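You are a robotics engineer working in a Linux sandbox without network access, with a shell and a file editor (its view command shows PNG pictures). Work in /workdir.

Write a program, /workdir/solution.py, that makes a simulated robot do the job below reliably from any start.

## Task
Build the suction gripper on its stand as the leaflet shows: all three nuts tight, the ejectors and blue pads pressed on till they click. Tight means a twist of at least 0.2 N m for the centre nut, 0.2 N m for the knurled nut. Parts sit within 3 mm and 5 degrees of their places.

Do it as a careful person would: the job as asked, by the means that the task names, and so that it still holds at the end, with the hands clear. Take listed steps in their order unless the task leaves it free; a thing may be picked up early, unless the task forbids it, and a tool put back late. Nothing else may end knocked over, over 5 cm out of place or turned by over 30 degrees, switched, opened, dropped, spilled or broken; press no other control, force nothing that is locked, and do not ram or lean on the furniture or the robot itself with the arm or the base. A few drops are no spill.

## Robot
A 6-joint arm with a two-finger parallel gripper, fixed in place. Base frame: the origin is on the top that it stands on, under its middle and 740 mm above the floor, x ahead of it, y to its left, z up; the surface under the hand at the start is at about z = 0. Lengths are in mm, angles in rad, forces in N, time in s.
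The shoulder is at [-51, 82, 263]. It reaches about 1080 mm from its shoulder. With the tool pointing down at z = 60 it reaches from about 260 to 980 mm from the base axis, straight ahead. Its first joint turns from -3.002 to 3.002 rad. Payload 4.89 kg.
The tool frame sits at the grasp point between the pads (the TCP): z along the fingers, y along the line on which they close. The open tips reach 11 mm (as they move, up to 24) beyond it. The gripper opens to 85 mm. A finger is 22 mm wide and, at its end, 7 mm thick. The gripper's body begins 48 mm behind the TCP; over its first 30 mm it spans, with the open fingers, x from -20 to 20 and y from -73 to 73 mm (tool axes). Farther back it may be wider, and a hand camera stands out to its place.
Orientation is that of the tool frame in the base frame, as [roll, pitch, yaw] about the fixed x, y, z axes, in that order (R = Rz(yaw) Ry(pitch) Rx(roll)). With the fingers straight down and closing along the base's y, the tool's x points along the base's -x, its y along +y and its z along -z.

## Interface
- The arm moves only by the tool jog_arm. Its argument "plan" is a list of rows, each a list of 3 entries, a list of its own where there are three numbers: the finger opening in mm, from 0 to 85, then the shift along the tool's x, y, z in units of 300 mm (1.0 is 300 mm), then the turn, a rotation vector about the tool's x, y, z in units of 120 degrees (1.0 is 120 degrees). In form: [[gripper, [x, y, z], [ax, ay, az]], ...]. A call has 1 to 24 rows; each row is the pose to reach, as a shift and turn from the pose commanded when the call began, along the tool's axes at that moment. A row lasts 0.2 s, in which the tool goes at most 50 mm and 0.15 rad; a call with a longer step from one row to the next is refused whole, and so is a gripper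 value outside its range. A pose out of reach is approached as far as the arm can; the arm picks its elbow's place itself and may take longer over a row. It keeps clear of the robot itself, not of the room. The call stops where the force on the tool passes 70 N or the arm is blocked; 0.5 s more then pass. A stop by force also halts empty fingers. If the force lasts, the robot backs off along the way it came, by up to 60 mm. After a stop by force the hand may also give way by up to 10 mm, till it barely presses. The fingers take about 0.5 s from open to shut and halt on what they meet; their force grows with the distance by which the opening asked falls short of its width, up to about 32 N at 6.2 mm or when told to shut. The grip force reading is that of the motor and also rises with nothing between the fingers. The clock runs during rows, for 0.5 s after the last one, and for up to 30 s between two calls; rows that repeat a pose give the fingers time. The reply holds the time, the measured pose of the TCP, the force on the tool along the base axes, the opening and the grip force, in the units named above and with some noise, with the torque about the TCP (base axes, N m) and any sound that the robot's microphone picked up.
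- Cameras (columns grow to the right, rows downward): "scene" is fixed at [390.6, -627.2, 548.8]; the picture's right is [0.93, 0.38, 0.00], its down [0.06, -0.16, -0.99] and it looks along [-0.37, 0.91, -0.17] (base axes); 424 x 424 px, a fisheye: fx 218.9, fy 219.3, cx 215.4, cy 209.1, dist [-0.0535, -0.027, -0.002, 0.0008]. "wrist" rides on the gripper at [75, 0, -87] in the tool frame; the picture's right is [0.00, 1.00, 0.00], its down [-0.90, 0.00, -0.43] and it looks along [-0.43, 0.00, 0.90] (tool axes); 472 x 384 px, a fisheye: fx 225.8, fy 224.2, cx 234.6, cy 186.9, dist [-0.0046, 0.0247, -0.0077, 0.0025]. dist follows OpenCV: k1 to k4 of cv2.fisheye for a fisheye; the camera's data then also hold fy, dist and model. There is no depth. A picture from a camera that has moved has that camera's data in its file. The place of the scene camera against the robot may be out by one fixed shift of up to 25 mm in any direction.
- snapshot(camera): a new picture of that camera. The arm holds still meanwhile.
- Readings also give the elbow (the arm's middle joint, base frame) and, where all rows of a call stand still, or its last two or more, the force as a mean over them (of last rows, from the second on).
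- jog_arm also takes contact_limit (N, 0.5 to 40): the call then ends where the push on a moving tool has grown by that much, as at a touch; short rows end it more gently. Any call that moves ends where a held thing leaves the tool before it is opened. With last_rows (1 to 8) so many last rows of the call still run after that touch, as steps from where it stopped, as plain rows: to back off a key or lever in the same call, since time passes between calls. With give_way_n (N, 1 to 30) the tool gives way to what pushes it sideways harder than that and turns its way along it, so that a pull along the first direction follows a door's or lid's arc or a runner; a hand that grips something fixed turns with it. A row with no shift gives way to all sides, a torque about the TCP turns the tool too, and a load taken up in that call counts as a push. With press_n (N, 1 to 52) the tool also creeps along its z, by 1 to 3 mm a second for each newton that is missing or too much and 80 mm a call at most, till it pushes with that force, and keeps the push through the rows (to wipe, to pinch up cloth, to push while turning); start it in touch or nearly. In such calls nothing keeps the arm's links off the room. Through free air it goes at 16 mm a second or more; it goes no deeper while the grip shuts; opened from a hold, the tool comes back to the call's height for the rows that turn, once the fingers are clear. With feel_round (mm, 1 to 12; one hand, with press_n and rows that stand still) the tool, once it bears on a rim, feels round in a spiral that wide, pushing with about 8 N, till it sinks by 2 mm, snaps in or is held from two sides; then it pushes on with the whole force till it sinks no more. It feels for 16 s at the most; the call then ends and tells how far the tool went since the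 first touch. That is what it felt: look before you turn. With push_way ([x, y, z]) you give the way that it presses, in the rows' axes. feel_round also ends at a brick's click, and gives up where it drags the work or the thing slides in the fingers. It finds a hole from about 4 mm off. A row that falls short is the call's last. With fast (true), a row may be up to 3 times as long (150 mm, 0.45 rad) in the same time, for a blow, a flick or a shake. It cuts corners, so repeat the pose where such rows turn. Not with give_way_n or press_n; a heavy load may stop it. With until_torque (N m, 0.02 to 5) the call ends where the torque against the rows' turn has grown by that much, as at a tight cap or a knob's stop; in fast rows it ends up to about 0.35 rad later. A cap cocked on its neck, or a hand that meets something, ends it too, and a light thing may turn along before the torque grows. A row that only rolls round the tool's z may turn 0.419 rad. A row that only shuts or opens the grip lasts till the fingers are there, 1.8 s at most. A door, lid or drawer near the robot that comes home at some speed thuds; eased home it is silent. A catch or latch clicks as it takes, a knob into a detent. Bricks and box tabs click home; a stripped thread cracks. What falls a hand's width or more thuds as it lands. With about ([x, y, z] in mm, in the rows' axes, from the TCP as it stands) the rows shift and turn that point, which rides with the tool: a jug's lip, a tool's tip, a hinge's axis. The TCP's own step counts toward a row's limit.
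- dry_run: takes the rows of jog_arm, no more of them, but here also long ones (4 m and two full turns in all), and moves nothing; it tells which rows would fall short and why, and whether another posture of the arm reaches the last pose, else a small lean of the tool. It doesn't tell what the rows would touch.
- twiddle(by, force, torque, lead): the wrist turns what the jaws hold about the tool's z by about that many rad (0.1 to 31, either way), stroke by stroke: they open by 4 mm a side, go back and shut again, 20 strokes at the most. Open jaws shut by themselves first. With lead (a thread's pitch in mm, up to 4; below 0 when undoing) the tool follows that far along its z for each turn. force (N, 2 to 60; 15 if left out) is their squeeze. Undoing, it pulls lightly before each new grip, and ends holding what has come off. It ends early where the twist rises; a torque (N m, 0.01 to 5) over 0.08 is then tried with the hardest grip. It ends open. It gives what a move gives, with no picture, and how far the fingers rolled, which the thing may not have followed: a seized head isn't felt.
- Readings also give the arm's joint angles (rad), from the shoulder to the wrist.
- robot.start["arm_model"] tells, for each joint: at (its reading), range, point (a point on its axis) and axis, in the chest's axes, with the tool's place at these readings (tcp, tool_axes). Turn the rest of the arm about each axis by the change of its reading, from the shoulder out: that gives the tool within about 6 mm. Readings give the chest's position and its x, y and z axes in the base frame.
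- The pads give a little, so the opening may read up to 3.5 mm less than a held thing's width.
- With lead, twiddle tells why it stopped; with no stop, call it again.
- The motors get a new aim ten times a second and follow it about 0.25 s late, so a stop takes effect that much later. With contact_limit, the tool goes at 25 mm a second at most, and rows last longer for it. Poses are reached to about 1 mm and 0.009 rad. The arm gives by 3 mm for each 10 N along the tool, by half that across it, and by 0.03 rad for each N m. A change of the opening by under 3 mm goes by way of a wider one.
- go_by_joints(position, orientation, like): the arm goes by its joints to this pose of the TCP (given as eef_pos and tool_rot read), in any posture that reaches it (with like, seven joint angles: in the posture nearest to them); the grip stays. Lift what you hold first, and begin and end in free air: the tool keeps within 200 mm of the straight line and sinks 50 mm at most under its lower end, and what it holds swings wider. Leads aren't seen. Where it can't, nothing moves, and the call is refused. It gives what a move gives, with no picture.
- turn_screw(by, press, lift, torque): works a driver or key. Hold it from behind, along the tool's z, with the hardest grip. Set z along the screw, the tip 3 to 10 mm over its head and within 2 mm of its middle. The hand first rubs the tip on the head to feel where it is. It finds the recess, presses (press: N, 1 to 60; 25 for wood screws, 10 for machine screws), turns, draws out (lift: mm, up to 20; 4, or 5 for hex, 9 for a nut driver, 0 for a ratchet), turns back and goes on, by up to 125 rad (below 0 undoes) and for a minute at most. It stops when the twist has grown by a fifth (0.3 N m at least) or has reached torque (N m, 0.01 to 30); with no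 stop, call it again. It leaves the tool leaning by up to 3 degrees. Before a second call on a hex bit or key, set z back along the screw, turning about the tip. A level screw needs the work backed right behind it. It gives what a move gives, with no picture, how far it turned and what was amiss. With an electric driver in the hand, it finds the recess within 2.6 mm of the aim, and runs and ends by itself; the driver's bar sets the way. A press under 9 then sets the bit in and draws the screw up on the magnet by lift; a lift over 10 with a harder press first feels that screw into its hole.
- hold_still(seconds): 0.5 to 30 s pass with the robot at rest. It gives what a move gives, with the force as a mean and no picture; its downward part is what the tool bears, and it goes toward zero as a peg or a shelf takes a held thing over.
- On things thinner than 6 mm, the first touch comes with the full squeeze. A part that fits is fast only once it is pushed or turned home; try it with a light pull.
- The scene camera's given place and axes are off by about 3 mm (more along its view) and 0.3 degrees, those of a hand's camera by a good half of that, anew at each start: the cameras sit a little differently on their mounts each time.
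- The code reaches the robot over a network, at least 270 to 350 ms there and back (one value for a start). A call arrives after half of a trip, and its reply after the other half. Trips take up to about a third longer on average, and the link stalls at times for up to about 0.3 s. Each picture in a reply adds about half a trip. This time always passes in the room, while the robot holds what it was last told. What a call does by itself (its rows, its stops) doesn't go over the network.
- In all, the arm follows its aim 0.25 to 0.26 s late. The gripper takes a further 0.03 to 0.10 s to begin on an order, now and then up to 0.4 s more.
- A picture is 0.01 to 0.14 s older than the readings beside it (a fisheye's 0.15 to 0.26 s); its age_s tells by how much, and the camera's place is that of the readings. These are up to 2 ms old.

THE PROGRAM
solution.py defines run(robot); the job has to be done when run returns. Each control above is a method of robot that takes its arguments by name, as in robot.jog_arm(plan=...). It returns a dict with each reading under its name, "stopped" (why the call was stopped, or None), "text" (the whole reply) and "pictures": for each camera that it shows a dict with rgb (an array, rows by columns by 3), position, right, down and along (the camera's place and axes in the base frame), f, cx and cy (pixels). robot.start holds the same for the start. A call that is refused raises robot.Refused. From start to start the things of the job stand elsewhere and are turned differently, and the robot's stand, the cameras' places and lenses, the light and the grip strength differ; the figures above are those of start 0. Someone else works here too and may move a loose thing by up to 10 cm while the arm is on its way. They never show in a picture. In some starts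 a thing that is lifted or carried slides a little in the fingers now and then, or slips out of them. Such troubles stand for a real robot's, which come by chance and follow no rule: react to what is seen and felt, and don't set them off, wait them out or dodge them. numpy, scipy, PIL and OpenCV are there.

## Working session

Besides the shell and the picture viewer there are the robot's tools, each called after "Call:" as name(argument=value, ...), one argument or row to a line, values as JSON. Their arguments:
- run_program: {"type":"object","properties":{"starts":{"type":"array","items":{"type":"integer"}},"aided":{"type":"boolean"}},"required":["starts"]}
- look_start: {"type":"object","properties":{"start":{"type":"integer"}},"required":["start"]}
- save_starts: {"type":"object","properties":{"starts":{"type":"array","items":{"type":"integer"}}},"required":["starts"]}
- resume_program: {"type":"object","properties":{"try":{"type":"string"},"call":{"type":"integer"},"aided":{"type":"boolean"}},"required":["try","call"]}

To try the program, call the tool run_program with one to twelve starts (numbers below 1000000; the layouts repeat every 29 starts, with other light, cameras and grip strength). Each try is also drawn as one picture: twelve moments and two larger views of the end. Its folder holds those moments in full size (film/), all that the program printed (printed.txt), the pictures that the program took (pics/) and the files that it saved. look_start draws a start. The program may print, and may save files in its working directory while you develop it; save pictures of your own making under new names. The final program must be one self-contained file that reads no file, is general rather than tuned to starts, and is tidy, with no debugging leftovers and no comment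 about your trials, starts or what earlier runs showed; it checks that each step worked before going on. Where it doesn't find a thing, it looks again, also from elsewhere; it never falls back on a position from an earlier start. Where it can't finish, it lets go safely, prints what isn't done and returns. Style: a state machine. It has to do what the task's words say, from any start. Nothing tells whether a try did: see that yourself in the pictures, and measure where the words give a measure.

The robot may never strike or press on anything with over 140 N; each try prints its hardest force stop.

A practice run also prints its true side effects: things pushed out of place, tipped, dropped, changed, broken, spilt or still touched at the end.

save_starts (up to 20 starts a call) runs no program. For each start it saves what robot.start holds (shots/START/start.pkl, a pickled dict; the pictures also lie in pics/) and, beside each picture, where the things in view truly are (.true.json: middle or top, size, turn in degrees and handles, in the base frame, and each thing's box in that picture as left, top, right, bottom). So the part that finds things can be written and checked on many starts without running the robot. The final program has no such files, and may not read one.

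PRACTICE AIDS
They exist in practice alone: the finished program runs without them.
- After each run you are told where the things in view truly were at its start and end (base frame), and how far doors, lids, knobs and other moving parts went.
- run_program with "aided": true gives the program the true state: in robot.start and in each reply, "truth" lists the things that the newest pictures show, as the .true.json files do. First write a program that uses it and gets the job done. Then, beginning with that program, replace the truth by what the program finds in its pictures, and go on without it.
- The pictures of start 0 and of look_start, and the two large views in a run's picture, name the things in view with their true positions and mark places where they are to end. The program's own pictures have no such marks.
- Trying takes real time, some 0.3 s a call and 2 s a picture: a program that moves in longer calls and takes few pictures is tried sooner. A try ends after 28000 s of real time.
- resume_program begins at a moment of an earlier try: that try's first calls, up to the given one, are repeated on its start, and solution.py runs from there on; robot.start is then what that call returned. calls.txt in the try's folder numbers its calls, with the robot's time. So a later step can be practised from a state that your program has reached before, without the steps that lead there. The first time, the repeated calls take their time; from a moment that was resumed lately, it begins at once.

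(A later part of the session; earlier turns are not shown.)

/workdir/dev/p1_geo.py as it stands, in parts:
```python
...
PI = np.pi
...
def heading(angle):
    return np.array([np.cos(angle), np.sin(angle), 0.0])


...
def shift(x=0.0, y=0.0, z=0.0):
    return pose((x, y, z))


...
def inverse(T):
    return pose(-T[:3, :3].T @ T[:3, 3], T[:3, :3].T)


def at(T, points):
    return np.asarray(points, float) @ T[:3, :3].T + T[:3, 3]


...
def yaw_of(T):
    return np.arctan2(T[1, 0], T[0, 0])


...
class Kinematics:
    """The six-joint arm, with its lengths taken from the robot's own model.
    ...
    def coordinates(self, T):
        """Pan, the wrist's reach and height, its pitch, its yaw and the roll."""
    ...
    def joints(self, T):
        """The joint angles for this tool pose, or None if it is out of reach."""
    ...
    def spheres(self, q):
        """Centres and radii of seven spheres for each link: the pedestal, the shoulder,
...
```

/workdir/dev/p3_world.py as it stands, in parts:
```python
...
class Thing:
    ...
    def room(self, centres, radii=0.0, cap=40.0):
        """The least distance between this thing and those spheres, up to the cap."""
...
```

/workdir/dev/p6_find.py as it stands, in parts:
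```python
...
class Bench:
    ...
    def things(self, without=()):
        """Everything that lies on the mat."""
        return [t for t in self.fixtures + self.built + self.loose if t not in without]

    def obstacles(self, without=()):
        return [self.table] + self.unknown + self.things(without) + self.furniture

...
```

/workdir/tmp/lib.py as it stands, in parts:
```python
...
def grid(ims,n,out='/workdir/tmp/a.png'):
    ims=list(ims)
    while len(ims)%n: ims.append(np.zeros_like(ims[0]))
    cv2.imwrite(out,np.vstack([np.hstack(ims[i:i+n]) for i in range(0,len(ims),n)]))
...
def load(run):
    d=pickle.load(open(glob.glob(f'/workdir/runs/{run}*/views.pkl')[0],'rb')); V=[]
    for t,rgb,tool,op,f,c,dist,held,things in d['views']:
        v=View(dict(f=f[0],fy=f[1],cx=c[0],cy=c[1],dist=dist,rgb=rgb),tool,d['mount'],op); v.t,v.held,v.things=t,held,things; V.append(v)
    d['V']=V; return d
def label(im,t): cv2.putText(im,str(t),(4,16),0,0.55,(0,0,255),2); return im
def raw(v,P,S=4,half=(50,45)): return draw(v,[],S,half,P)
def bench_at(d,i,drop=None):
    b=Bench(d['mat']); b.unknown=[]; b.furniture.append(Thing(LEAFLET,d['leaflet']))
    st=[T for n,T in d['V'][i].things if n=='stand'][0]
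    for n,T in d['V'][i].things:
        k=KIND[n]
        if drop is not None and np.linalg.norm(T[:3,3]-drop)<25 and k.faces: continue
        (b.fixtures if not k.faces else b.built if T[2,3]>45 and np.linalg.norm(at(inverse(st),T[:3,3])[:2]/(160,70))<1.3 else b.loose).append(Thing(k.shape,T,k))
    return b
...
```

```bash
cd /workdir && cat > tmp/t1.py <<'E'
exec(open('/workdir/tmp/lib.py').read())
d=load('022_start11'); V=d['V']
ims=[]
for i,P in ((39,(294,629,9)),(40,(294,629,9)),(41,(161,642,51)),(42,(162,642,10)),(104,(162,642,10)),(105,(162,642,10)),(106,None),(107,(223,359,128)),(101,(160,582,10)),(102,None),(103,None),(109,(509,570,10))):
    v=V[i]
    if P is None: P=at(v.tool,(0,0,15))
    ims.append(label(raw(v,P,5,(35,32)),i))
grid(ims,4)
for t in d['truths'][107]:
    if 'pad' in t['name']: print(t)
E
OMP_NUM_THREADS=1 python3 tmp/t1.py | cut -c1-250 | head -50
```

```text
{'name': 'pad plate', 'centre': [275.0, 377.0, 103.0], 'size': [56.0, 124.0, 42.0], 'yaw': -90.0, 'tilt': 0, 'foot_top_z': [82.0, 124.0]}
{'name': 'pad plate', 'centre': [275.0, 621.0, 103.0], 'size': [56.0, 124.0, 42.0], 'yaw': 90.0, 'tilt': 0, 'foot_top_z': [82.0, 124.0]}
{'name': 'suction pad', 'centre': [155.0, 725.0, 10.0], 'size': [20.0, 20.0, 21.0], 'yaw': 49.0, 'tilt': 0, 'foot_top_z': [0.0, 21.0]}
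{'name': 'suction pad', 'centre': [222.0, 358.0, 130.0], 'size': [20.0, 20.0, 21.0], 'yaw': -125.0, 'tilt': 11, 'foot_top_z': [118.0, 143.0]}
{'name': 'suction pad', 'centre': [384.0, 959.0, 10.0], 'size': [20.0, 20.0, 21.0], 'yaw': 172.0, 'tilt': 0, 'foot_top_z': [0.0, 21.0]}
```

View /workdir/tmp/a.png

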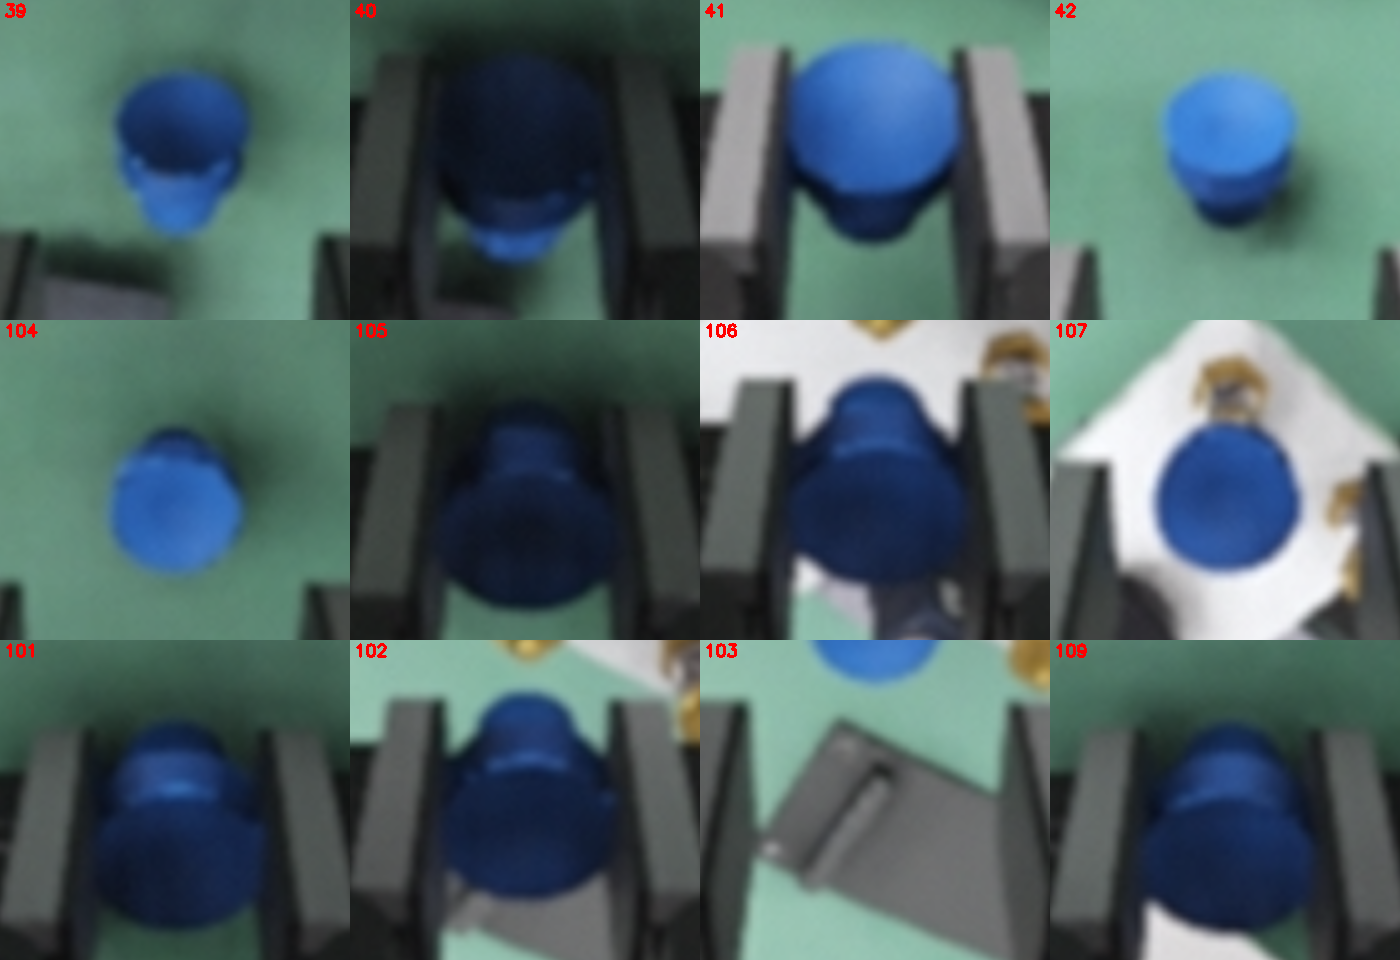

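```bash
cd /workdir && for r in runs/02[02]_start*; do echo $r $(grep -c "heard: snap" $r/log.txt) $(grep -c "press 26" $r/log.txt) $(grep -c "press 36" $r/log.txt) $(grep "heard" $r/log.txt | sed 's/.*heard/heard/' | sort | uniq -c | tr '\n' ' ' | cut -c1-150); done; n=$(grep -n "doesn't go home" runs/022_start6/log.txt | head -1 | cut -d: -f1); sed -n $((n-45)),$((n+22))p runs/022_start6/log.txt | cut -c1-170 | grep -v settle
```

```text
runs/020_start12 10 0 0 10 heard: snap'] 1 heard: thud', 'stopped in row 8: the held thing left the tool; the commanded pose is now the measured one']
runs/020_start13 9 0 0 1 heard: snap', 'hardest press of base, trunk or arm so far: 98 N', 'stops so far: 1'] 8 heard: snap']
runs/020_start14 0 0 0
runs/020_start17 10 0 0 1 heard: snap', 'stopped in row 2: it sank and bears again, or is held from two sides; the commanded pose is now the measured o'] 9 heard:
runs/020_start7 10 3 0 10 heard: snap']
runs/020_start9 10 0 0 10 heard: snap']
runs/022_start0 10 0 1 9 heard: snap', 'hardest press of base, trunk or arm so far: 75 N'] 1 heard: snap']
runs/022_start1 10 0 0 10 heard: snap']
runs/022_start10 10 0 0 10 heard: snap']
runs/022_start11 9 1 0 9 heard: snap']
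runs/022_start19 0 0 0
runs/022_start2 10 0 0 10 heard: snap']
runs/022_start23 10 0 0 10 heard: snap']
runs/022_start28 9 0 0 9 heard: snap']
runs/022_start4 10 0 0 10 heard: snap']
runs/022_start5 10 0 0 10 heard: snap']
runs/022_start6 10 0 6 9 heard: snap', 'hardest press of base, trunk or arm so far: 77 N'] 1 heard: snap']
runs/022_start8 10 0 0 10 heard: snap']
 1642.9   grip 0 19.6 [ 0.08  0.2  -0.03]
 1642.9     look 159
 1642.9   hold q 0.88 change [-0.24 -0.07  0.    0.   -0.    0.  ] mid [-0.3   0.07 15.1 ] w 19.6
 1645.2     reply ['hardest press of base, trunk or arm so far: 77 N']
 1645.2   feel [0.47 0.28 0.74]
 1648.5     reply ['hardest press of base, trunk or arm so far: 77 N']
 1648.5     look 160
 1648.5   hold q 0.88 change [ 0.    0.01 -0.06  0.   -0.    0.  ] mid [-0.3   0.06 15.16] w 19.6
 1650.2     reply ['hardest press of base, trunk or arm so far: 77 N']
 1652.4     reply ['hardest press of base, trunk or arm so far: 77 N']
 1654.6     reply ['hardest press of base, trunk or arm so far: 77 N']
 1656.4     reply ['hardest press of base, trunk or arm so far: 77 N']
 1656.4   press 6 {} off [0.32 0.59 7.26] tilt 0.1 yaw 0.0 F [-1.05  0.32  3.48]
 1658.2     reply ['hardest press of base, trunk or arm so far: 77 N']
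 1658.2   press 6 {} off [0.41 0.5  7.16] tilt 0.5 yaw 0.2 F [-0.18  0.57  5.69]
 1658.2     look 161
 1658.2   hold q 0.84 change [ 0.   -0.05 -0.02  0.   -0.    0.  ] mid [-0.3   0.11 15.18] w 19.6
 1665.6     reply ['the tool went since the first touch: [1.3, -0.9, -4.5]', 'hardest press of base, trunk or arm so far: 77 N', 'stopped in row 2: it sank and bears agai
 1665.6   press 6 {'feel_round': 3} off [ 0.92 -0.71  2.94] tilt 0.8 yaw 0.2 F [0.34 0.38 5.65]
 1667.5     reply ['heard: snap', 'hardest press of base, trunk or arm so far: 77 N']
 1667.5   press 18 {} off [ 1.7  -1.19 -1.15] tilt 1.2 yaw 0.1 F [-1.36  0.88 13.67]
 1668.8     reply ['hardest press of base, trunk or arm so far: 77 N']
 1668.8   press 2 {} off [ 1.7  -1.26 -1.15] tilt 1.0 yaw 0.1 F [2.07 0.41 6.66]
 1670.4     reply ['hardest press of base, trunk or arm so far: 77 N']
 1672.0     reply ['hardest press of base, trunk or arm so far: 77 N']
 1672.0     look 162
 1672.0   height 2.1119017030816707
 1674.2     reply ['hardest press of base, trunk or arm so far: 77 N']
 1676.0     reply ['hardest press of base, trunk or arm so far: 77 N']
 1677.4     reply ['hardest press of base, trunk or arm so far: 77 N']
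 1679.6     reply ['hardest press of base, trunk or arm so far: 77 N']
 1681.5     reply ['hardest press of base, trunk or arm so far: 77 N']
 1681.5   press 12 tool [-0.31  0.29 44.52] [-1.15  0.11  9.19]
 1683.2     reply ['hardest press of base, trunk or arm so far: 77 N']
 1683.2   press 24 tool [-0.38  0.5  44.42] [-1.58 -0.01 21.99]
 1685.0     reply ['hardest press of base, trunk or arm so far: 77 N']
 1685.0   press 36 tool [-0.38  0.36 44.22] [-1.54 -0.69 34.08]
 1686.2     reply ['hardest press of base, trunk or arm so far: 77 N']
 1686.2   press 2 tool [-1.65  0.64 44.72] [ 3.69  1.55 11.94]
 1687.8     reply ['hardest press of base, trunk or arm so far: 77 N']
 1689.2     reply ['hardest press of base, trunk or arm so far: 77 N']
 1689.2     look 163
 1689.2   height 2.083507588810221
 1689.2 SAY fasten: the pad doesn't go home
 1691.2     reply ['hardest press of base, trunk or arm so far: 77 N']
 1691.2     look 164
 1691.2   height 2.20420719262232
 1693.2     reply ['hardest press of base, trunk or arm so far: 77 N']
 1694.2     reply ['hardest press of base, trunk or arm so far: 77 N']
 1695.6     reply ['hardest press of base, trunk or arm so far: 77 N']
 1697.8     reply ['hardest press of base, trunk or arm so far: 77 N']
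 1699.6     reply ['hardest press of base, trunk or arm so far: 77 N']
 1699.6   press 12 tool [-0.03  0.14 44.42] [-1.51 -1.31  9.46]
 1701.4     reply ['hardest press of base, trunk or arm so far: 77 N']
 1701.4   press 24 tool [-0.31  0.14 44.32] [-1.55 -0.74 21.98]
 1703.2     reply ['hardest press of base, trunk or arm so far: 77 N']
 1703.2   press 36 tool [-0.52  0.22 44.12] [-1.37 -0.68 34.15]
 1704.5     reply ['hardest press of base, trunk or arm so far: 77 N']
 1704.5   press 2 tool [-1.09  0.5  44.52] [ 4.04  1.78 12.64]
 1706.1     reply ['hardest press of base, trunk or arm so far: 77 N']
 1707.5     reply ['hardest press of base, trunk or arm so far: 77 N']
 1707.5     look 165
 1707.5   height 2.022857056259326
 1707.5 SAY fasten: the pad doesn't go home
 1709.6     reply ['hardest press of base, trunk or arm so far: 77 N']
```

```bash
cd /workdir && for r in runs/019_start* runs/02[02]_start*; do n=$(grep -n "hardest press" $r/log.txt | head -1 | cut -d: -f1); if [ -n "$n" ]; then echo "== $r"; sed -n $((n-7)),$((n+4))p $r/log.txt | cut -c1-210; fi; done
```

```text
== runs/020_start13
 1536.7   feel [-0.02 -0.64  0.04]
 1537.9   grip 0 19.8 [-0.27  0.07  0.  ]
 1537.9     look 160
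 1537.9   hold q 0.42 change [ 0.34  0.26 -0.   -0.    0.    0.48] mid [-0.32 -0.26 17.6 ] w 19.8
 1540.2   feel [ 0.46  0.23 -0.23]
 1545.1     look 161
 1545.1   hold q 0.65 change [-0.    0.12 -0.06 -0.    0.    0.03] mid [-0.32 -0.38 17.66] w 19.8
 1549.6     reply ['the forearm leant on something, up to 99 N', 'hardest press of base, trunk or arm so far: 98 N', 'stops so far: 1', 'stopped in row 5: the arm was blocked (forearm on something outside); the
 1549.6   feel touched [ -8.24   3.98 -19.61]
 1551.0     reply ['hardest press of base, trunk or arm so far: 98 N', 'stops so far: 1']
 1551.0 SAY put_aside: something lies on the spot
 1552.5     reply ['hardest press of base, trunk or arm so far: 98 N', 'stops so far: 1']
== runs/022_start0
 1259.5   feel [-0.05 -0.59 -2.27]
 1260.9   grip 0 38.1 [0.09 0.18 0.15]
 1260.9     look 100
 1260.9   hold q 0.57 change [ 0.3   0.08  0.   -0.   -0.    0.24] mid [-0.25 -0.08 21.05] w 38.1
 1263.4   feel [ 0.24 -0.26 -1.09]
 1267.4     look 101
 1267.4   hold q 0.71 change [-0.   -0.11  0.29  0.   -0.   -0.16] mid [-0.25  0.03 20.77] w 38.1
 1272.4     reply ['the forearm leant on something, up to 77 N', 'hardest press of base, trunk or arm so far: 75 N', 'stopped in row 5: the arm was blocked (forearm on something outside); the commanded pose is 
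 1272.4   feel touched [-21.45   2.26 -15.1 ]
 1273.8     reply ['hardest press of base, trunk or arm so far: 75 N']
 1273.8 SAY put_aside: something lies on the spot
 1275.3     reply ['hardest press of base, trunk or arm so far: 75 N']
== runs/022_start6
 1319.1   feel [ 0.35 -0.66  0.85]
 1320.3   grip 0 17.9 [0.1  0.15 0.  ]
 1320.3     look 115
 1320.3   hold q 0.48 change [ 0.06 -0.12 -0.   -0.    0.    0.13] mid [-0.41  0.12 16.35] w 17.9
 1322.6   feel [-0.23  0.18  0.1 ]
 1325.5     look 116
 1325.5   hold q 0.72 change [ 10.03  -0.19  -5.63  -0.12 -25.17   0.58] mid [-0.1   0.32 24.34] w 17.9
 1330.6     reply ['the forearm leant on something, up to 54 N', 'hardest press of base, trunk or arm so far: 77 N', 'stopped in row 5: the arm was blocked (forearm on something outside); the commanded pose is 
 1330.6   feel touched [-10.44  -3.38 -24.13]
 1332.0     reply ['hardest press of base, trunk or arm so far: 77 N']
 1332.0 SAY put_aside: something lies on the spot
 1333.4     reply ['hardest press of base, trunk or arm so far: 77 N']
```

```bash
cd /workdir && cat dev/p1_geo.py | sed -n 60,282p
```

```text
def inverse(T):
    return pose(-T[:3, :3].T @ T[:3, 3], T[:3, :3].T)


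def at(T, points):
    return np.asarray(points, float) @ T[:3, :3].T + T[:3, 3]


def nudged(T, step):
    """T shifted by step[:3] and turned by step[3:], both in its own axes."""
    return T @ pose(step[:3], turn(step[3:]))


def gap(A, B):
    """The step that takes A to B (the inverse of nudged)."""
    D = inverse(A) @ B
    return np.r_[D[:3, 3], turn_vector(D)]


def yaw_of(T):
    return np.arctan2(T[1, 0], T[0, 0])


def tilt_of(T):
    return np.arccos(np.clip(T[2, 2], -1, 1))


def apart(A, B):
    return np.linalg.norm(A[:3, 3] - B[:3, 3])


FLIP = spin(x=PI)


class Solid:
    """Boxes (x0, y0, z0, x1, y1, z1) and, from piece number rods on, upright rods (x, y, z0, z1, r)."""

    def __init__(self, boxes=(), rods=()):
        boxes = np.array(boxes, float).reshape(-1, 6)
        rods = np.array(rods, float).reshape(-1, 5)
        rod_middle = np.c_[rods[:, :2], rods[:, 2:4].mean(1)]
        rod_half = np.c_[rods[:, 4], rods[:, 4], (rods[:, 3] - rods[:, 2]) / 2]
        self.middle = np.vstack([(boxes[:, :3] + boxes[:, 3:]) / 2, rod_middle])
        self.half = np.vstack([np.abs(boxes[:, 3:] - boxes[:, :3]) / 2, rod_half])
        self.rods = len(boxes)
        self.radius = np.linalg.norm(np.abs(self.middle) + self.half, axis=1).max()
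        self.low, self.high = (self.middle - self.half).min(0), (self.middle + self.half).max(0)

    def _offsets(self, points):
        return np.float32(points).T[:, None] - np.float32(self.middle).T[..., None]

    def distances(self, points):
        """Signed distances, a row for each piece and a column for each point."""
        local, half = self._offsets(points), np.float32(self.half).T[..., None]
        x, y, z = np.abs(local) - half
        x[self.rods:] = np.hypot(*local[:2, self.rods:]) - half[0, self.rods:]
        y[self.rods:] = -1e6
        outside = np.maximum(x, 0) ** 2 + np.maximum(y, 0) ** 2 + np.maximum(z, 0) ** 2
        return np.sqrt(outside) + np.minimum(np.maximum(np.maximum(x, y), z), 0)

    def _crossings(self, points, eye, grow):
        """Where the line from each point (0) to the eye (1) enters and leaves each piece."""
        start, half = self._offsets(points), np.float32(self.half).T[..., None] + grow
        way = np.float32(eye - points + 1e-5).T[:, None]
        middle, span = -start / way, half / np.abs(way)
        first, last = (middle - span).max(0), (middle + span).min(0)
        start, way, radius = start[:2, self.rods:], way[:2], half[0, self.rods:]
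        square, along = (way * way).sum(0), (way * start).sum(0)
        root = np.sqrt(np.maximum(along * along - square * ((start * start).sum(0) - radius * radius), 0))
        first[self.rods:] = np.maximum(first[self.rods:], (-along - root) / square)
        last[self.rods:] = np.minimum(last[self.rods:], (-along + root) / square)
        return first, last

    def hides(self, points, eye, margin=1.2):
        """Which points lie behind a piece as seen from the eye."""
        grow = np.where(self.distances(points) < margin + 0.3, np.float32(-0.45), np.float32(margin))
        first, last = self._crossings(points, eye, grow)
        return ((first < last) & (last > 0) & (first < 1)).any(0)

    def covers(self, points, eye):
        """Which points lie within the silhouette as seen from the eye."""
        first, last = self._crossings(points, eye, np.float32(0))
        return (first < last).any(0)

    def skins(self, spacing):
        """For each piece, points on its surface about that far apart."""
        for i, (middle, half) in enumerate(zip(self.middle, self.half)):
            steps = [np.linspace(-1, 1, int(np.ceil(2 * h / spacing)) + 1) for h in half]
            grid = np.stack(np.meshgrid(*steps), -1).reshape(-1, 3)
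            grid = grid[np.abs(grid).max(1) > 0.999]
            if i >= self.rods:
                grid[:, :2] = unit(grid[:, :2]) * np.abs(grid[:, :2]).max(1, keepdims=True)
            yield middle + grid * half

    def skin(self, spacing):
        return np.vstack(list(self.skins(spacing)))


def block(half_x, half_y, z0, z1, x=0.0, y=0.0):
    return (x - half_x, y - half_y, z0, x + half_x, y + half_y, z1)


def tip_reach(opening):
    """How far the finger tips reach beyond the TCP at this opening."""
    return 24.3 - 57.15 * (1 - np.sqrt(1 - (opening / 114.3 - 0.1) ** 2))


def gripper_solid(opening, grow=0.0):
    """The palm, the fingers, their links and the plug in the tool frame, grown outward by so much."""
    inner, outer, tip = opening / 2, opening / 2 + grow, tip_reach(opening)
    finger, link = 11 + grow, 20 + grow
    boxes = [(-link, -45, -78, link, 45, -48)]
    for side in (-1, 1):
        boxes += [(-finger, side * inner, tip - 38, finger, side * (outer + 7.5), tip),
                  (-finger, side * inner, tip - 38, finger, side * (outer + 14), tip - 20),
                  (-link, side * (inner - 2), tip - 58, link, side * (outer + 30), tip - 38),
                  (-link, side * 10, -78, link, side * max(outer + 31, 62), tip - 56)]
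    return Solid(boxes + [(-55 - grow, -18 - grow, -112, -38, 18 + grow, -76)])


@functools.lru_cache(maxsize=None)
def gripper_points(opening, grow=0.0):
    """Points on the gripper's surface, closer together on the fingers."""
    solid = gripper_solid(opening, grow)
    return np.vstack([fine if i in (1, 5) else coarse
                      for i, (fine, coarse) in enumerate(zip(solid.skins(4.5), solid.skins(9)))])


class Kinematics:
    """The six-joint arm, with its lengths taken from the robot's own model.
    With its wrist flipped it reaches nearer to its base, but less far."""

    def __init__(self, start):
        model = start["arm_model"]
        real = [0, 1, 3, 4, 5, 6]
        points = np.array(model["point"])[real] + start["chest position"]
        tcp = np.array(model["tcp"]) + start["chest position"]
        side = np.array(model["axis"][1])
        self.limits = np.array(model["range"])[real]
        self.hub = points[0]
        self.offsets = (points - self.hub) @ side
        links = np.diff(points, axis=0)
        links = np.linalg.norm(links - np.outer(links @ side, side), axis=1)
        self.upper, self.fore = links[1:3]
        self.wrist = abs((points[5] - points[4]) @ model["axis"][5])
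        self.hand = np.linalg.norm(np.cross(tcp - points[4], model["axis"][5]))
        self.flipped = False

    @contextlib.contextmanager
    def posture(self, flipped):
        """Reckons with that posture of the wrist for a while."""
        real, self.flipped = self.flipped, flipped
        try:
            yield
        finally:
            self.flipped = real

    def coordinates(self, T):
        """Pan, the wrist's reach and height, its pitch, its yaw and the roll."""
        z = T[:3, 2]
        centre = T[:3, 3] - self.hand * z - self.hub
        distance = np.hypot(*centre[:2])
        if distance < self.offsets[4] + 5:
            return None
        pan = np.arctan2(centre[1], centre[0]) - np.arcsin(self.offsets[4] / distance)
        out, side = heading(pan), heading(pan + PI / 2)
        pitch = np.arctan2(-z @ out, -z[2])
        back = np.sin(pitch) * UP - np.cos(pitch) * out
        roll = np.arctan2(T[:3, 0] @ np.cross(z, back), T[:3, 0] @ back)
        yaw = np.arccos(np.clip(z @ side, -1, 1))
        angles = (pitch + PI, -yaw, wrap(roll + PI)) if self.flipped else (pitch, yaw, roll)
        return np.array([pan, centre @ out, centre[2], *angles])

    def tool(self, coordinates):
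        pan, reach, height, pitch, yaw, roll = coordinates
        out, side = heading(pan), heading(pan + PI / 2)
        back = np.sin(pitch) * UP - np.cos(pitch) * out
        z = np.cos(yaw) * side - np.sin(yaw) * (np.sin(pitch) * out + np.cos(pitch) * UP)
        x = np.cos(roll) * back + np.sin(roll) * np.cross(z, back)
        centre = self.hub + reach * out + self.offsets[4] * side + height * UP
        return pose(centre + self.hand * z, np.column_stack([x, np.cross(z, x), z]))

    def joints(self, T):
        """The joint angles for this tool pose, or None if it is out of reach."""
        coordinates = self.coordinates(T)
        if coordinates is None:
            return None
        pan, reach, height, pitch, yaw, roll = coordinates
        reach -= self.wrist * np.cos(pitch)
        height += self.wrist * np.sin(pitch)
        bend = (reach ** 2 + height ** 2 - self.upper ** 2 - self.fore ** 2) \
            / (2 * self.upper * self.fore)
        if abs(bend) > 1:
            return None
        elbow = np.arccos(bend)
        lift = np.arctan2(reach, height) - np.arctan2(
            self.fore * np.sin(elbow), self.upper + self.fore * bend)
        q = np.array([pan, lift, elbow, lift + elbow - pitch, yaw, roll])
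        spare = np.array([0.05, 0.05, 0.04, 0.05, 0.05, 0.04])
        inside = (q > self.limits[:, 0] + spare) & (q < self.limits[:, 1] - spare)
        return q if inside.all() and 0.22 < elbow < 2.72 and 0.3 < abs(yaw) < PI - 0.3 else None

    def spheres(self, q):
        """Centres and radii of seven spheres for each link: the pedestal, the shoulder,
        the upper arm, the elbow, the forearm and the two of the wrist."""
        out, side = heading(q[0]), heading(q[0] + PI / 2)

        def along(angle):
            return np.sin(angle) * out + np.cos(angle) * UP

        elbow = self.hub + self.upper * along(q[1])
        wrist = elbow + self.fore * along(q[1] + q[2])
        forward = along(q[1] + q[2] - q[3] + PI / 2)
        upper, fore, hand = (self.offsets[i] * side for i in (1, 2, 4))
        links = [(self.hub - 160 * UP, self.hub + 20 * UP, 64), (self.hub, self.hub + upper, 64),
                 (self.hub + upper + (elbow - self.hub) * 0.2, elbow + upper, 64),
                 (elbow + upper * 1.1, elbow + fore, 64), (elbow + fore, wrist + fore, 52),
                 (wrist - 20 * side, wrist + hand, 48),
                 (wrist + hand - 25 * forward, wrist + hand + self.wrist * forward, 48)]
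        steps = np.linspace(0, 1, 7)[:, None]
        return np.array([np.c_[a + steps * (b - a), np.full(7, radius)] for a, b, radius in links])
```

```bash
cd /workdir && cat dev/p3_world.py; head -5 runs/022_start0/calls.txt | cut -c1-300; grep -n "^ *[0-9]* .*127[0-3]\.[0-9]" runs/022_start0/calls.txt | cut -c1-400 | head
```

```text
# --------------------------------------------------------- obstacles and ways

class Thing:
    """A shape in its place, with the latest views that show it there."""

    def __init__(self, shape, T, kind=None, views=()):
        self.shape, self.T, self.kind, self.views = shape, T, kind, list(views)

    def room(self, centres, radii=0.0, cap=40.0):
        """The least distance between this thing and those spheres, up to the cap."""
        solid = self.shape.solid
        local = self.T[:3, :3].T @ (centres.T - self.T[:3, 3:])
        near = np.maximum(solid.low[:, None] - local, local - solid.high[:, None]).max(0) - radii < cap
        if not near.any():
            return cap
        return min(cap, (solid.distances(local[:, near].T).min(0) - (radii + np.zeros(len(near)))[near]).min())


def blockers(things):
    return [(thing.shape.solid, thing.T) for thing in things]


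WRIST_SPHERES = np.array([(0, 0, -95, 39), (0, 0, -130, 40), (0, 0, -170, 42), (0, 0, -210, 44),
                          (0, 0, -260, 46), (80, 0, -100, 26), (48, 0, -120, 24)], float)


def spacing(spheres, others):
    return (np.linalg.norm(spheres[:, None, :3] - others[:, :3], axis=2) - spheres[:, 3:] - others[:, 3]).min()


class Planner:
    """Finds ways on which the arm and the points that ride on the tool touch nothing."""

    def __init__(self, kinematics, home):
        self.arm, self.home = kinematics, kinematics.coordinates(home)

    def body(self, T, points):
        """Spheres that cover the arm at this pose and the places of the points,
        or None if it is out of reach or brings the robot too near to itself."""
        q = self.arm.joints(T)
        if q is None:
            return None
        links = self.arm.spheres(q)
        trunk, forearm, wrist = links[:3].reshape(-1, 4), links[4], links[5:].reshape(-1, 4)
        head = np.c_[at(T, WRIST_SPHERES[:, :3]), WRIST_SPHERES[:, 3]]
        load = np.c_[at(T, points), np.zeros(len(points))]
        hand = np.vstack([head, load[::len(load) // 120 + 1]])
        if spacing(hand, trunk) < 28 or spacing(wrist, trunk) < 15 or spacing(hand, forearm) < 24:
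            return None
        return np.vstack([*links[2:], head]) + (0, 0, 0, 3), load[:, :3]

    def each_room(self, T, body, things, caps):
        spheres, load = body
        size = np.sqrt(((load - T[:3, 3]) ** 2).sum(1).max(initial=0))
        for thing, cap in zip(things, caps):
            room = thing.room(spheres[:, :3], spheres[:, 3], cap)
            if len(load) and apart(thing.T, T) < size + thing.shape.solid.radius + cap:
                room = thing.room(load, cap=room)
            yield room

    def rooms(self, T, points, things):
        body = self.body(T, points)
        return None if body is None else np.array(list(self.each_room(T, body, things, itertools.repeat(40.0))))

    def free(self, T, points, things, least):
        """Whether the pose is in reach, with that much room (one figure, or one for each thing)."""
        body, least = self.body(T, points), np.broadcast_to(least, len(things))
        return body is not None and all(room >= cap for room, cap in zip(self.each_room(T, body, things, least), least))

    def leg(self, a, b, step=45.0):
        """Poses from a (left out) to b, both given as the arm's coordinates."""
        count = 1
        while True:
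            poses = [self.arm.tool(a + f * (b - a)) for f in np.linspace(0, 1, count + 1)]
            steps = np.array([gap(A, B) for A, B in zip(poses, poses[1:])])
            need = max(np.linalg.norm(steps[:, :3], axis=1).max(), 320 * np.linalg.norm(steps[:, 3:], axis=1).max()) / step
            if need <= 1:
                return poses[1:]
            count = int(count * need) + 1

    def way(self, A, B, points, things, margin=15.0):
        """Poses that lead from A to B, with a halt at each corner, or None."""
        a, b = self.arm.coordinates(A), self.arm.coordinates(B)
        end = self.rooms(B, points, things)
        if end is None or a is None:
            return None
        begin = self.rooms(A, points, things)
        least = np.minimum(margin, np.minimum(end, end if begin is None else begin) - 2)

        def clear(c, d, step=15.0):
            poses = self.leg(c, d, step)[:-1 if d is b else None]
            poses = [T for T in poses if begin is not None or apart(T, A) > 60]
            return all(self.free(T, points, things, least) for T in poses)

        for route in itertools.chain(self.routes(a, b), self.grown_routes(a, b, clear)):
            stops = [a, *route, b]
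            legs = [(c, d) for c, d in zip(stops, stops[1:]) if np.abs(c - d).max() > 1e-6]
            if all(clear(c, d, step) for step in (60, 15) for c, d in legs):
                return [T for c, d in legs for T in self.leg(c, d) + [self.arm.tool(d)]][:-2] + [B]
        return None

    def routes(self, a, b):
        """The plain routes, lowest first."""
        def raised(c, height, reach):
            via = c.copy()
            via[2] = max(height, c[2])
            via[1] = np.clip(c[1], reach, 700 - 1.5 * via[2] if self.arm.flipped else 860 - 0.3 * via[2])
            return via

        yield []
        for reach, height in itertools.product((0, 330, 430), (100, 160, 220, 300)):
            up_a, up_b = raised(a, height, reach), raised(b, height, reach)
            yield from ([up_a, up_b], [up_a, np.r_[up_a[:3], up_b[3:]], up_b], [up_a, np.r_[up_b[:3], up_a[3:]], up_b])

    def grown_routes(self, a, b, clear):
        """A route found by growing a tree of random steps from each end till the two meet."""
        random, scale = np.random.default_rng(0), np.array([500, 1, 1, 250, 250, 100])
        trees = [[a]], [[b]]
        for i in range(240):
            tree, other = trees[i % 2], trees[1 - i % 2]
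            branch = tree[random.integers(len(tree))]
            pull = self.arm.coordinates(self.arm.tool(branch[-1]) @ shift(z=-60)) if i < 6 else None
            node = branch[-1] + (random.normal(size=6) + (0, 0, 0.7, 0, 0, 0)) * 60 / scale if pull is None else pull
            if not clear(branch[-1], node):
                continue
            tree.append(branch + [node])
            nearest = min(other, key=lambda nodes: np.linalg.norm((nodes[-1] - node) * scale))
            for route in itertools.islice(self.routes(node, nearest[-1]), 0, 13, 6):
                stops = [node, *route, nearest[-1]]
                if all(clear(c, d, 60) for c, d in zip(stops, stops[1:])):
                    yield (branch + stops + nearest[-2::-1])[::-1 if i % 2 else 1][1:-1]


# ------------------------------------------------------------------ the bench

MAT_LENGTH, MAT_DEPTH = 1280.0, 700.0
MAT = Shape([block(MAT_LENGTH / 2, MAT_DEPTH / 2, -40, 0)]).rim(0, MAT_LENGTH / 2, MAT_DEPTH / 2, GREEN)


def is_green(colours):
    red, green, blue = np.moveaxis(colours, -1, 0)
    return (green > 1.12 * red + 3) & (green > 0.98 * blue) & (green > 45)


def find_mat(views):
    """The pose of the green mat: x along it, y toward its back, where the robot stands."""
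    cell, count = 10.0, 300
    steps = (np.arange(count) - (count - 1) / 2) * cell
    points = np.stack([*np.meshgrid(steps, steps), np.zeros((count, count))], -1).reshape(-1, 3)
    green, seen = np.zeros((2, len(points)), bool)
    for view in views:
        near = np.flatnonzero(np.linalg.norm(points - view.eye, axis=1) < 2.6 * view.eye[2])
        near = near[view.sees(points[near])]
        seen[near] = True
        green[near] |= is_green(view.colours(points[near]))
    votes = np.where(green, 1.0, -0.4 * seen).reshape(count, count).astype(np.float32)
    best = (-np.inf,)
    for degrees in np.arange(0, 180, 1.5):
        matrix = cv2.getRotationMatrix2D(((count - 1) / 2,) * 2, degrees, 1)
        sums = cv2.boxFilter(cv2.warpAffine(votes, matrix, (count, count)), -1,
                             (int(MAT_LENGTH / cell), int(MAT_DEPTH / cell)), normalize=False)
        _, score, _, (column, row) = cv2.minMaxLoc(sums)
        best = max(best, (score, np.radians(degrees), steps[column] - cell / 2, steps[row] - cell / 2))
    score, yaw, x, y = best
    T = level((0, 0, 0), yaw) @ shift(x, y)
    if at(inverse(T), (0, 0, 0))[1] < 0:
        T = T @ spin(z=PI)
    return fit(MAT, T, views, spread=(30, 30, 0.1, 1e-4, 1e-4, 0.03), reaches=(8, 5, 3))[0], score


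PANEL = Shape([(-MAT_LENGTH / 2 - 20, MAT_DEPTH / 2 - 5, 0, MAT_LENGTH / 2 + 20, MAT_DEPTH / 2 + 80, 720)])
ROBOT_STAND = Shape([(-150, -235, 76, 150, 140, 100)], [(0, 0, 0, 76, 132), (-100, -180, 100, 1300, 45)])
SLOPE = np.array([0, 0.451, 0.892])
LEAFLET, LEAFLET_ZONE = (Shape([(-half, 0.506 * z + 1, 0, half, 195, z + 19) for z in range(0, 266, 19)])
                         for half in (212, 320))
LEAFLET.line((-210, 0, 0), (210, 0, 0), -SLOPE, (1, 0, 0))
for end in (-1, 1):
    LEAFLET.line((210 * end, 0, 0), (210 * end, 0, 0) + 200 * SLOPE, (end, 0, 0), (1, 0, 0))


def find_leaflet(mat, views):
    """The pose of the leaflet's lower edge, which stands on the back half of the mat."""
    across, rising = np.linspace(-190, 190, 12), np.linspace(10, 70, 4)
    inside = [(x, 0, 0) + 14 * SLOPE for x in across] + [(x, 0, 0) + s * SLOPE for x in (-198, 198) for s in rising]
    outside = [(x, -12, 0) for x in across] + [(x, 0, 0) + s * SLOPE for x in (-222, 222) for s in rising]
    points, signs = np.array(inside + outside), np.repeat([-1, 1], len(inside))
    poses = [mat @ level((x, y, 0), yaw) for x in range(-300, 301, 10) for y in range(-20, 221, 10)
             for yaw in np.arange(-0.35, 0.36, 0.04)]
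    points = np.array([at(T, points) for T in poses])
    scores = sum(((is_green(view.colours(points)) - 0.5) * view.sees(points) * signs).mean(1)
                 for view in views) / len(views)
    T = poses[scores.argmax()]
    board = Shape([(-200, 100, 0, 200, 195, 1)])
    board.tops = LEAFLET.tops
    return fit(board, T, views, spread=(20, 20, 0.1, 1e-4, 1e-4, 0.05), reaches=(6, 4, 2))
1 3.5 s jog_arm
2 3.9 s snapshot
3 8.8 s jog_arm
4 11.7 s jog_arm
5 12.0 s snapshot
424:424 1272.4 s jog_arm
425:425 1273.8 s jog_arm
```

```bash
cd /workdir && cat > tmp/t1.py <<'E'
exec(open('/workdir/tmp/lib.py').read())
for run,i,dz in (('022_start0',101,-26),('022_start6',116,-20),('020_start13',161,-22)):
    d=load(run); V=d['V']; arm=Kinematics(d['start']); b=bench_at(d,i)
    T=shift(z=dz)@V[i].tool
    print(run,'tool',T[:3,3],'z',T[:3,2],'mat',at(inverse(d['mat']),T[:3,3]))
    q=arm.joints(T); print(' q',q)
    L=arm.spheres(q)
    for k,name in enumerate('ped sh up elb fore w1 w2'.split()):
        if k<2: continue
        r=[(round(float(t.room(L[k][:,:3],L[k][:,3],80)),1),t.kind.name if t.kind else 'furn') for t in b.obstacles()]
        print('  ',name,L[k][0,:3],L[k][-1,:3],sorted(r)[:2])
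print(d['start']['arm_model'])
E
OMP_NUM_THREADS=1 python3 tmp/t1.py | cut -c1-1200 | head -50
```

```text
022_start0 tool [608.48 551.87  44.99] z [ 0.44  0.45 -0.78] mat [272.6   33.74  45.01]
 q [ 0.57  0.94  1.7   3.31  1.44 -0.16]
   up [ 42.87 153.14 313.02] [273.43 301.79 513.88] [(80.0, 'beam rest'), (80.0, 'centre nut')]
   elb [265.95 313.39 513.88] [344.42 191.68 513.88] [(80.0, 'beam rest'), (80.0, 'centre nut')]
   fore [344.42 191.68 513.88] [503.78 294.42 170.77] [(24.6, 'centre nut'), (26.4, 'stand')]
   w1 [518.4  271.74 170.77] [434.92 401.22 170.77] [(25.9, 'stand'), (26.8, 'centre nut')]
   w2 [418.46 390.61 155.24] [500.81 443.7  232.96] [(21.6, 'furn'), (71.8, 'pad plate')]
022_start6 tool [624.52 554.31  49.66] z [ 0.03  0.34 -0.94] mat [321.83  29.75  49.67]
 q [ 0.52  0.9   1.42  2.53  1.29 -0.93]
   up [ 49.55 153.8  315.44] [281.72 286.25 525.59] [(31.3, 'furn'), (80.0, 'beam rest')]
   elb [274.88 298.24 525.59] [346.66 172.4  525.59] [(80.0, 'beam rest'), (80.0, 'centre nut')]
   fore [346.66 172.4  525.59] [594.99 314.07 257.45] [(80.0, 'beam rest'), (80.0, 'centre nut')]
   w1 [608.35 290.66 257.45] [532.03 424.43 257.45] [(80.0, 'beam rest'), (80.0, 'centre nut')]
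   w2 [510.76 412.3  252.42] [617.09 472.96 277.54] [(80.0, 'beam rest'), (80.0, 'centre nut')]
020_start13 tool [654.13 516.49  47.09] z [ 0.45  0.44 -0.78] mat [274.03  35.52  47.07]
 q [ 0.49  0.94  1.67  3.28  1.39 -0.21]
   up [ 56.52 153.72 312.73] [299.68 283.19 512.06] [(80.0, 'beam rest'), (80.0, 'centre nut')]
   elb [293.2  295.37 512.06] [361.25 167.55 512.06] [(80.0, 'beam rest'), (80.0, 'centre nut')]
   fore [361.25 167.55 512.06] [535.32 260.22 173.29] [(24.8, 'ejector'), (27.8, 'centre nut')]
   w1 [548.03 236.35 173.29] [475.66 372.29 173.29] [(27.1, 'ejector'), (28.4, 'stand')]
   w2 [458.26 363.02 157.91] [545.24 409.33 234.81] [(57.2, 'pad'), (59.0, 'furn')]
{'at': [0.04573, -0.24155, 0.0, 2.02196, 1.78058, 1.57045, 0.04555], 'range': [[-2.96706, 2.96706], [-1.65806, 1.95477], [0.0, 0.0], [0.03491, 2.86234], [-1.15192, 4.76475], [-2.96706, 2.96706], [-3.05433, 3.05433]], 'point': [[60.0, 0.0, 0.0], [53.7, 137.9, 0.0], [53.7, 137.9, 0.0], [-41.9, 2.4, 412.7], [341.1, 19.8, 331.1], [335.3, 146.7, 331.1], [435.2, 151.3, 231.1]], 'axis': [[0.0, 0.0, 1.0], [-0.0456, 0.999, 0.0], [0.0, 0.0, 0.0], [-0.0456, 0.999, 0.0], [0.0456, -0.999, 0.0], [-0.999, -0.0456, -0.0002], [0.0001, 0.0004, -1.0]], 'slides': [False, False, False, False, False, False, False], 'tcp': [435.3, 151.4, 89.1], 'tool_axes': [[-1.0, -0.0001, -0.0001], [-0.0001, 1.0, 0.0004], [0.0001, 0.0004, -1.0]]}
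```

```bash
cd /workdir && ls runs/022_start6/film runs/022_start6/pics | head -30; cat > tmp/t1.py <<'E'
exec(open('/workdir/tmp/lib.py').read())
for run,i,dz in (('022_start0',101,-26),('022_start6',116,-20),('020_start13',161,-22)):
    d=load(run); V=d['V']; arm=Kinematics(d['start']); b=bench_at(d,i)
    T=shift(z=dz)@V[i].tool
    q=arm.joints(T); M=inverse(d['mat'])
    print(run,'base in mat',at(M,(0,0,0)),'leaflet',at(M,d['leaflet'][:3,3]),np.degrees(yaw_of(M@d['leaflet'])),'tool',at(M,T[:3,3]))
    L=arm.spheres(q)
    for k,name in enumerate('ped sh up elb fore w1 w2'.split()):
        if k<2: continue
        print('  ',name,at(M,L[k][0,:3]),at(M,L[k][-1,:3]))
E
OMP_NUM_THREADS=1 python3 tmp/t1.py | cut -c1-300 | head -50; grep -h "forearm leant" runs/022_start6/log.txt runs/022_start0/log.txt | head -3; cat runs/022_start6/printed.txt | tail -8 | cut -c1-300
```

```text
runs/022_start6/film:
00_0s.png
01_44s.png
02_84s.png
03_160s.png
04_234s.png
05_328s.png
06_460s.png
07_760s.png
08_1152s.png
09_1356s.png
10_1585s.png
11_1783s.png

runs/022_start6/pics:
000_scene.json
000_scene.png
000_wrist.json
000_wrist.png
002_wrist.json
002_wrist.png
006_wrist.json
006_wrist.png
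009_wrist.json
009_wrist.png
013_wrist.json
013_wrist.png
015_wrist.json
015_wrist.png
019_wrist.json
022_start0 base in mat [-547.88   74.18    0.04] leaflet [115.63  72.47   0.04] 6.834876376907273 tool [272.6   33.74  45.01]
   up [-409.23  152.1   313.05] [-141.11   94.05  513.91]
   elb [-138.19  107.53  513.91] [-168.83  -34.    513.91]
   fore [-168.83  -34.    513.91] [ 16.47 -74.14 170.8 ]
   w1 [  10.76 -100.51  170.8 ] [ 43.36  50.06 170.8 ]
   w2 [ 24.22  54.2  155.26] [119.98  33.47 232.98]
022_start6 base in mat [-511.88   76.8    -0.01] leaflet [-137.62   71.91    0.1 ] -7.31181967362247 tool [321.83  29.75  49.67]
   up [-368.33  150.96  315.43] [-110.29   81.25  525.59]
   elb [-106.69   94.58  525.59] [-144.47  -45.28  525.59]
   fore [-144.47  -45.28  525.59] [ 131.54 -119.84  257.46]
   w1 [ 124.51 -145.86  257.46] [164.67   2.82 257.46]
   w2 [141.03   9.21 252.43] [259.21 -22.72 277.55]
020_start13 base in mat [-554.81  123.06   -0.04] leaflet [-10.27 117.77   0.22] -9.095218873247909 tool [274.03  35.52  47.07]
   up [-406.98  193.55  312.7 ] [-142.56  116.27  512.03]
   elb [-138.69  129.52  512.03] [-179.31   -9.47  512.03]
   fore [-179.31   -9.47  512.03] [  9.98 -64.8  173.27]
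   w1 [  2.39 -90.76 173.27] [ 45.59  57.06 173.27]
   w2 [ 26.67  62.59 157.89] [121.26  34.95 234.78]
 1330.6     reply ['the forearm leant on something, up to 54 N', 'hardest press of base, trunk or arm so far: 77 N', 'stopped in row 5: the arm was blocked (forearm on something outside); the commanded pose is now the measured o']
 1345.1     reply ['the forearm leant on something, up to 73 N', 'hardest press of base, trunk or arm so far: 77 N', 'stopped in row 4: the arm was blocked (forearm on something outside); the commanded pose is now the measured o']
 1272.4     reply ['the forearm leant on something, up to 77 N', 'hardest press of base, trunk or arm so far: 75 N', 'stopped in row 5: the arm was blocked (forearm on something outside); the commanded pose is now the measured o']
1332 put_aside: something lies on the spot
1689 fasten: the pad doesn't go home
1708 fasten: the pad doesn't go home
1724 fasten: the pad doesn't go home
1742 fasten: the pad doesn't go home
1761 fasten: the pad doesn't go home
1777 fasten: the pad doesn't go home
the gripper is built
```

View /workdir/runs/022_start6/film.png

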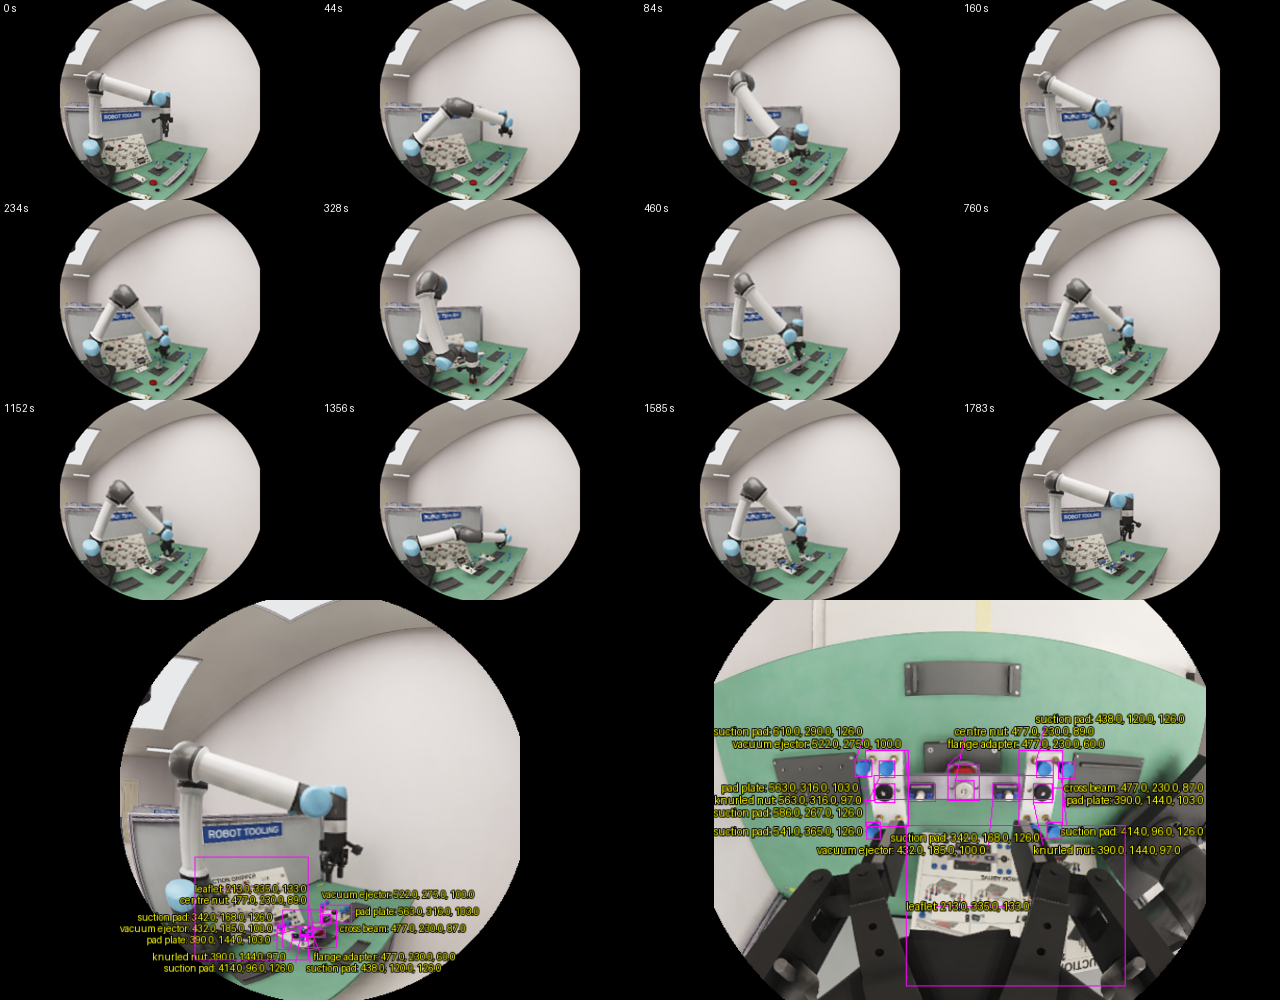

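```bash
cd /workdir && grep -h "^.*mount" runs/022_start0/log.txt | cut -c1-200; cat > tmp/t1.py <<'E'
exec(open('/workdir/tmp/lib.py').read())
for run,i,dz in (('022_start0',101,-19),('020_start13',161,-22)):
    d=load(run); V=d['V']; arm=Kinematics(d['start']); b=bench_at(d,i)
    T=shift(z=dz)@V[i].tool
    q=arm.joints(T); L=arm.spheres(q); W=L[4][-1,:3]
    out,side=heading(q[0]),heading(q[0]+PI/2)
    print(run,arm.coordinates(T),arm.offsets,arm.hub)
    for t in b.things():
        p=t.T[:3,3]-W
        if np.linalg.norm(p[:2])<200: print('  ',t.kind.name,round(p@out),round(p@side),round(t.T[2,3]+t.shape.solid.high[2]-W[2]))
E
OMP_NUM_THREADS=1 python3 tmp/t1.py | cut -c1-300 | head -50; cat dev/e10.py
```

```text
   90.4 mount [ 74.38   0.01 -89.3 ] stand [512.95 265.36  -0.  ] 45.027913049585266 ['stand', 'plate rack', 'pad tray', 'beam rest']
022_start0 [  0.57 610.91 -22.84  -0.67   1.44  -0.16] [  0.   138.     6.98   7.   134.06 134.01] [ 60.    0.  262.8]
   stand -8 -29 -81
   beam rest 27 -194 -162
   flange adapter -8 -29 -108
   cross beam -9 -30 -73
   centre nut -8 -29 -82
   pad plate -128 -56 -54
   pad plate 110 -3 -54
   knurled nut -128 -56 -74
   knurled nut 110 -3 -74
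   ejector -72 -43 -60
   pad 188 63 -150
   pad 29 98 -158
020_start13 [  0.49 620.39 -28.09  -0.66   1.39  -0.21] [  0.   138.05   7.04   6.96 134.   134.04] [ 60.6  -0.5 262.9]
   stand -3 -34 -76
   flange adapter -3 -34 -103
   cross beam -4 -34 -69
   centre nut -3 -34 -77
   pad plate -120 -69 -50
   pad plate 113 3 -50
   knurled nut -120 -70 -69
   knurled nut 113 2 -70
   ejector -65 -53 -56
   ejector 58 -15 -56
   pad -121 -123 -38
   pad -151 -26 -38
   pad -88 -113 -38
   pad -119 -15 -38
   pad 112 -51 -38
   pad 82 46 -38


import pickle
def run(robot):
    H=Hand(robot); arm=Kinematics(robot.start); P=Planner(arm,H.aim)
    pic=robot.start['pictures']['scene']; C=given_pose(pic); out=[]
    c=C[:3,3]+230*C[:3,2]
    T=pose(c-90*UP,FLIP[:3,:3]); b=arm.coordinates(T)
    H.follow(P.leg(arm.coordinates(H.aim),arm.coordinates(pose((450,0,450),FLIP[:3,:3]))))
    H.grip(50)
    for roll in np.arange(-2.8,2.9,PI/4):
        H.follow(P.leg(arm.coordinates(H.aim),np.r_[b[:5],roll])); H.rest(0.5)
        out.append((robot.snapshot(camera='scene')['pictures']['scene'],H.T))
    pickle.dump((out,{k:v for k,v in robot.start.items() if k!='pictures'}),open('e.pkl','wb'))
```

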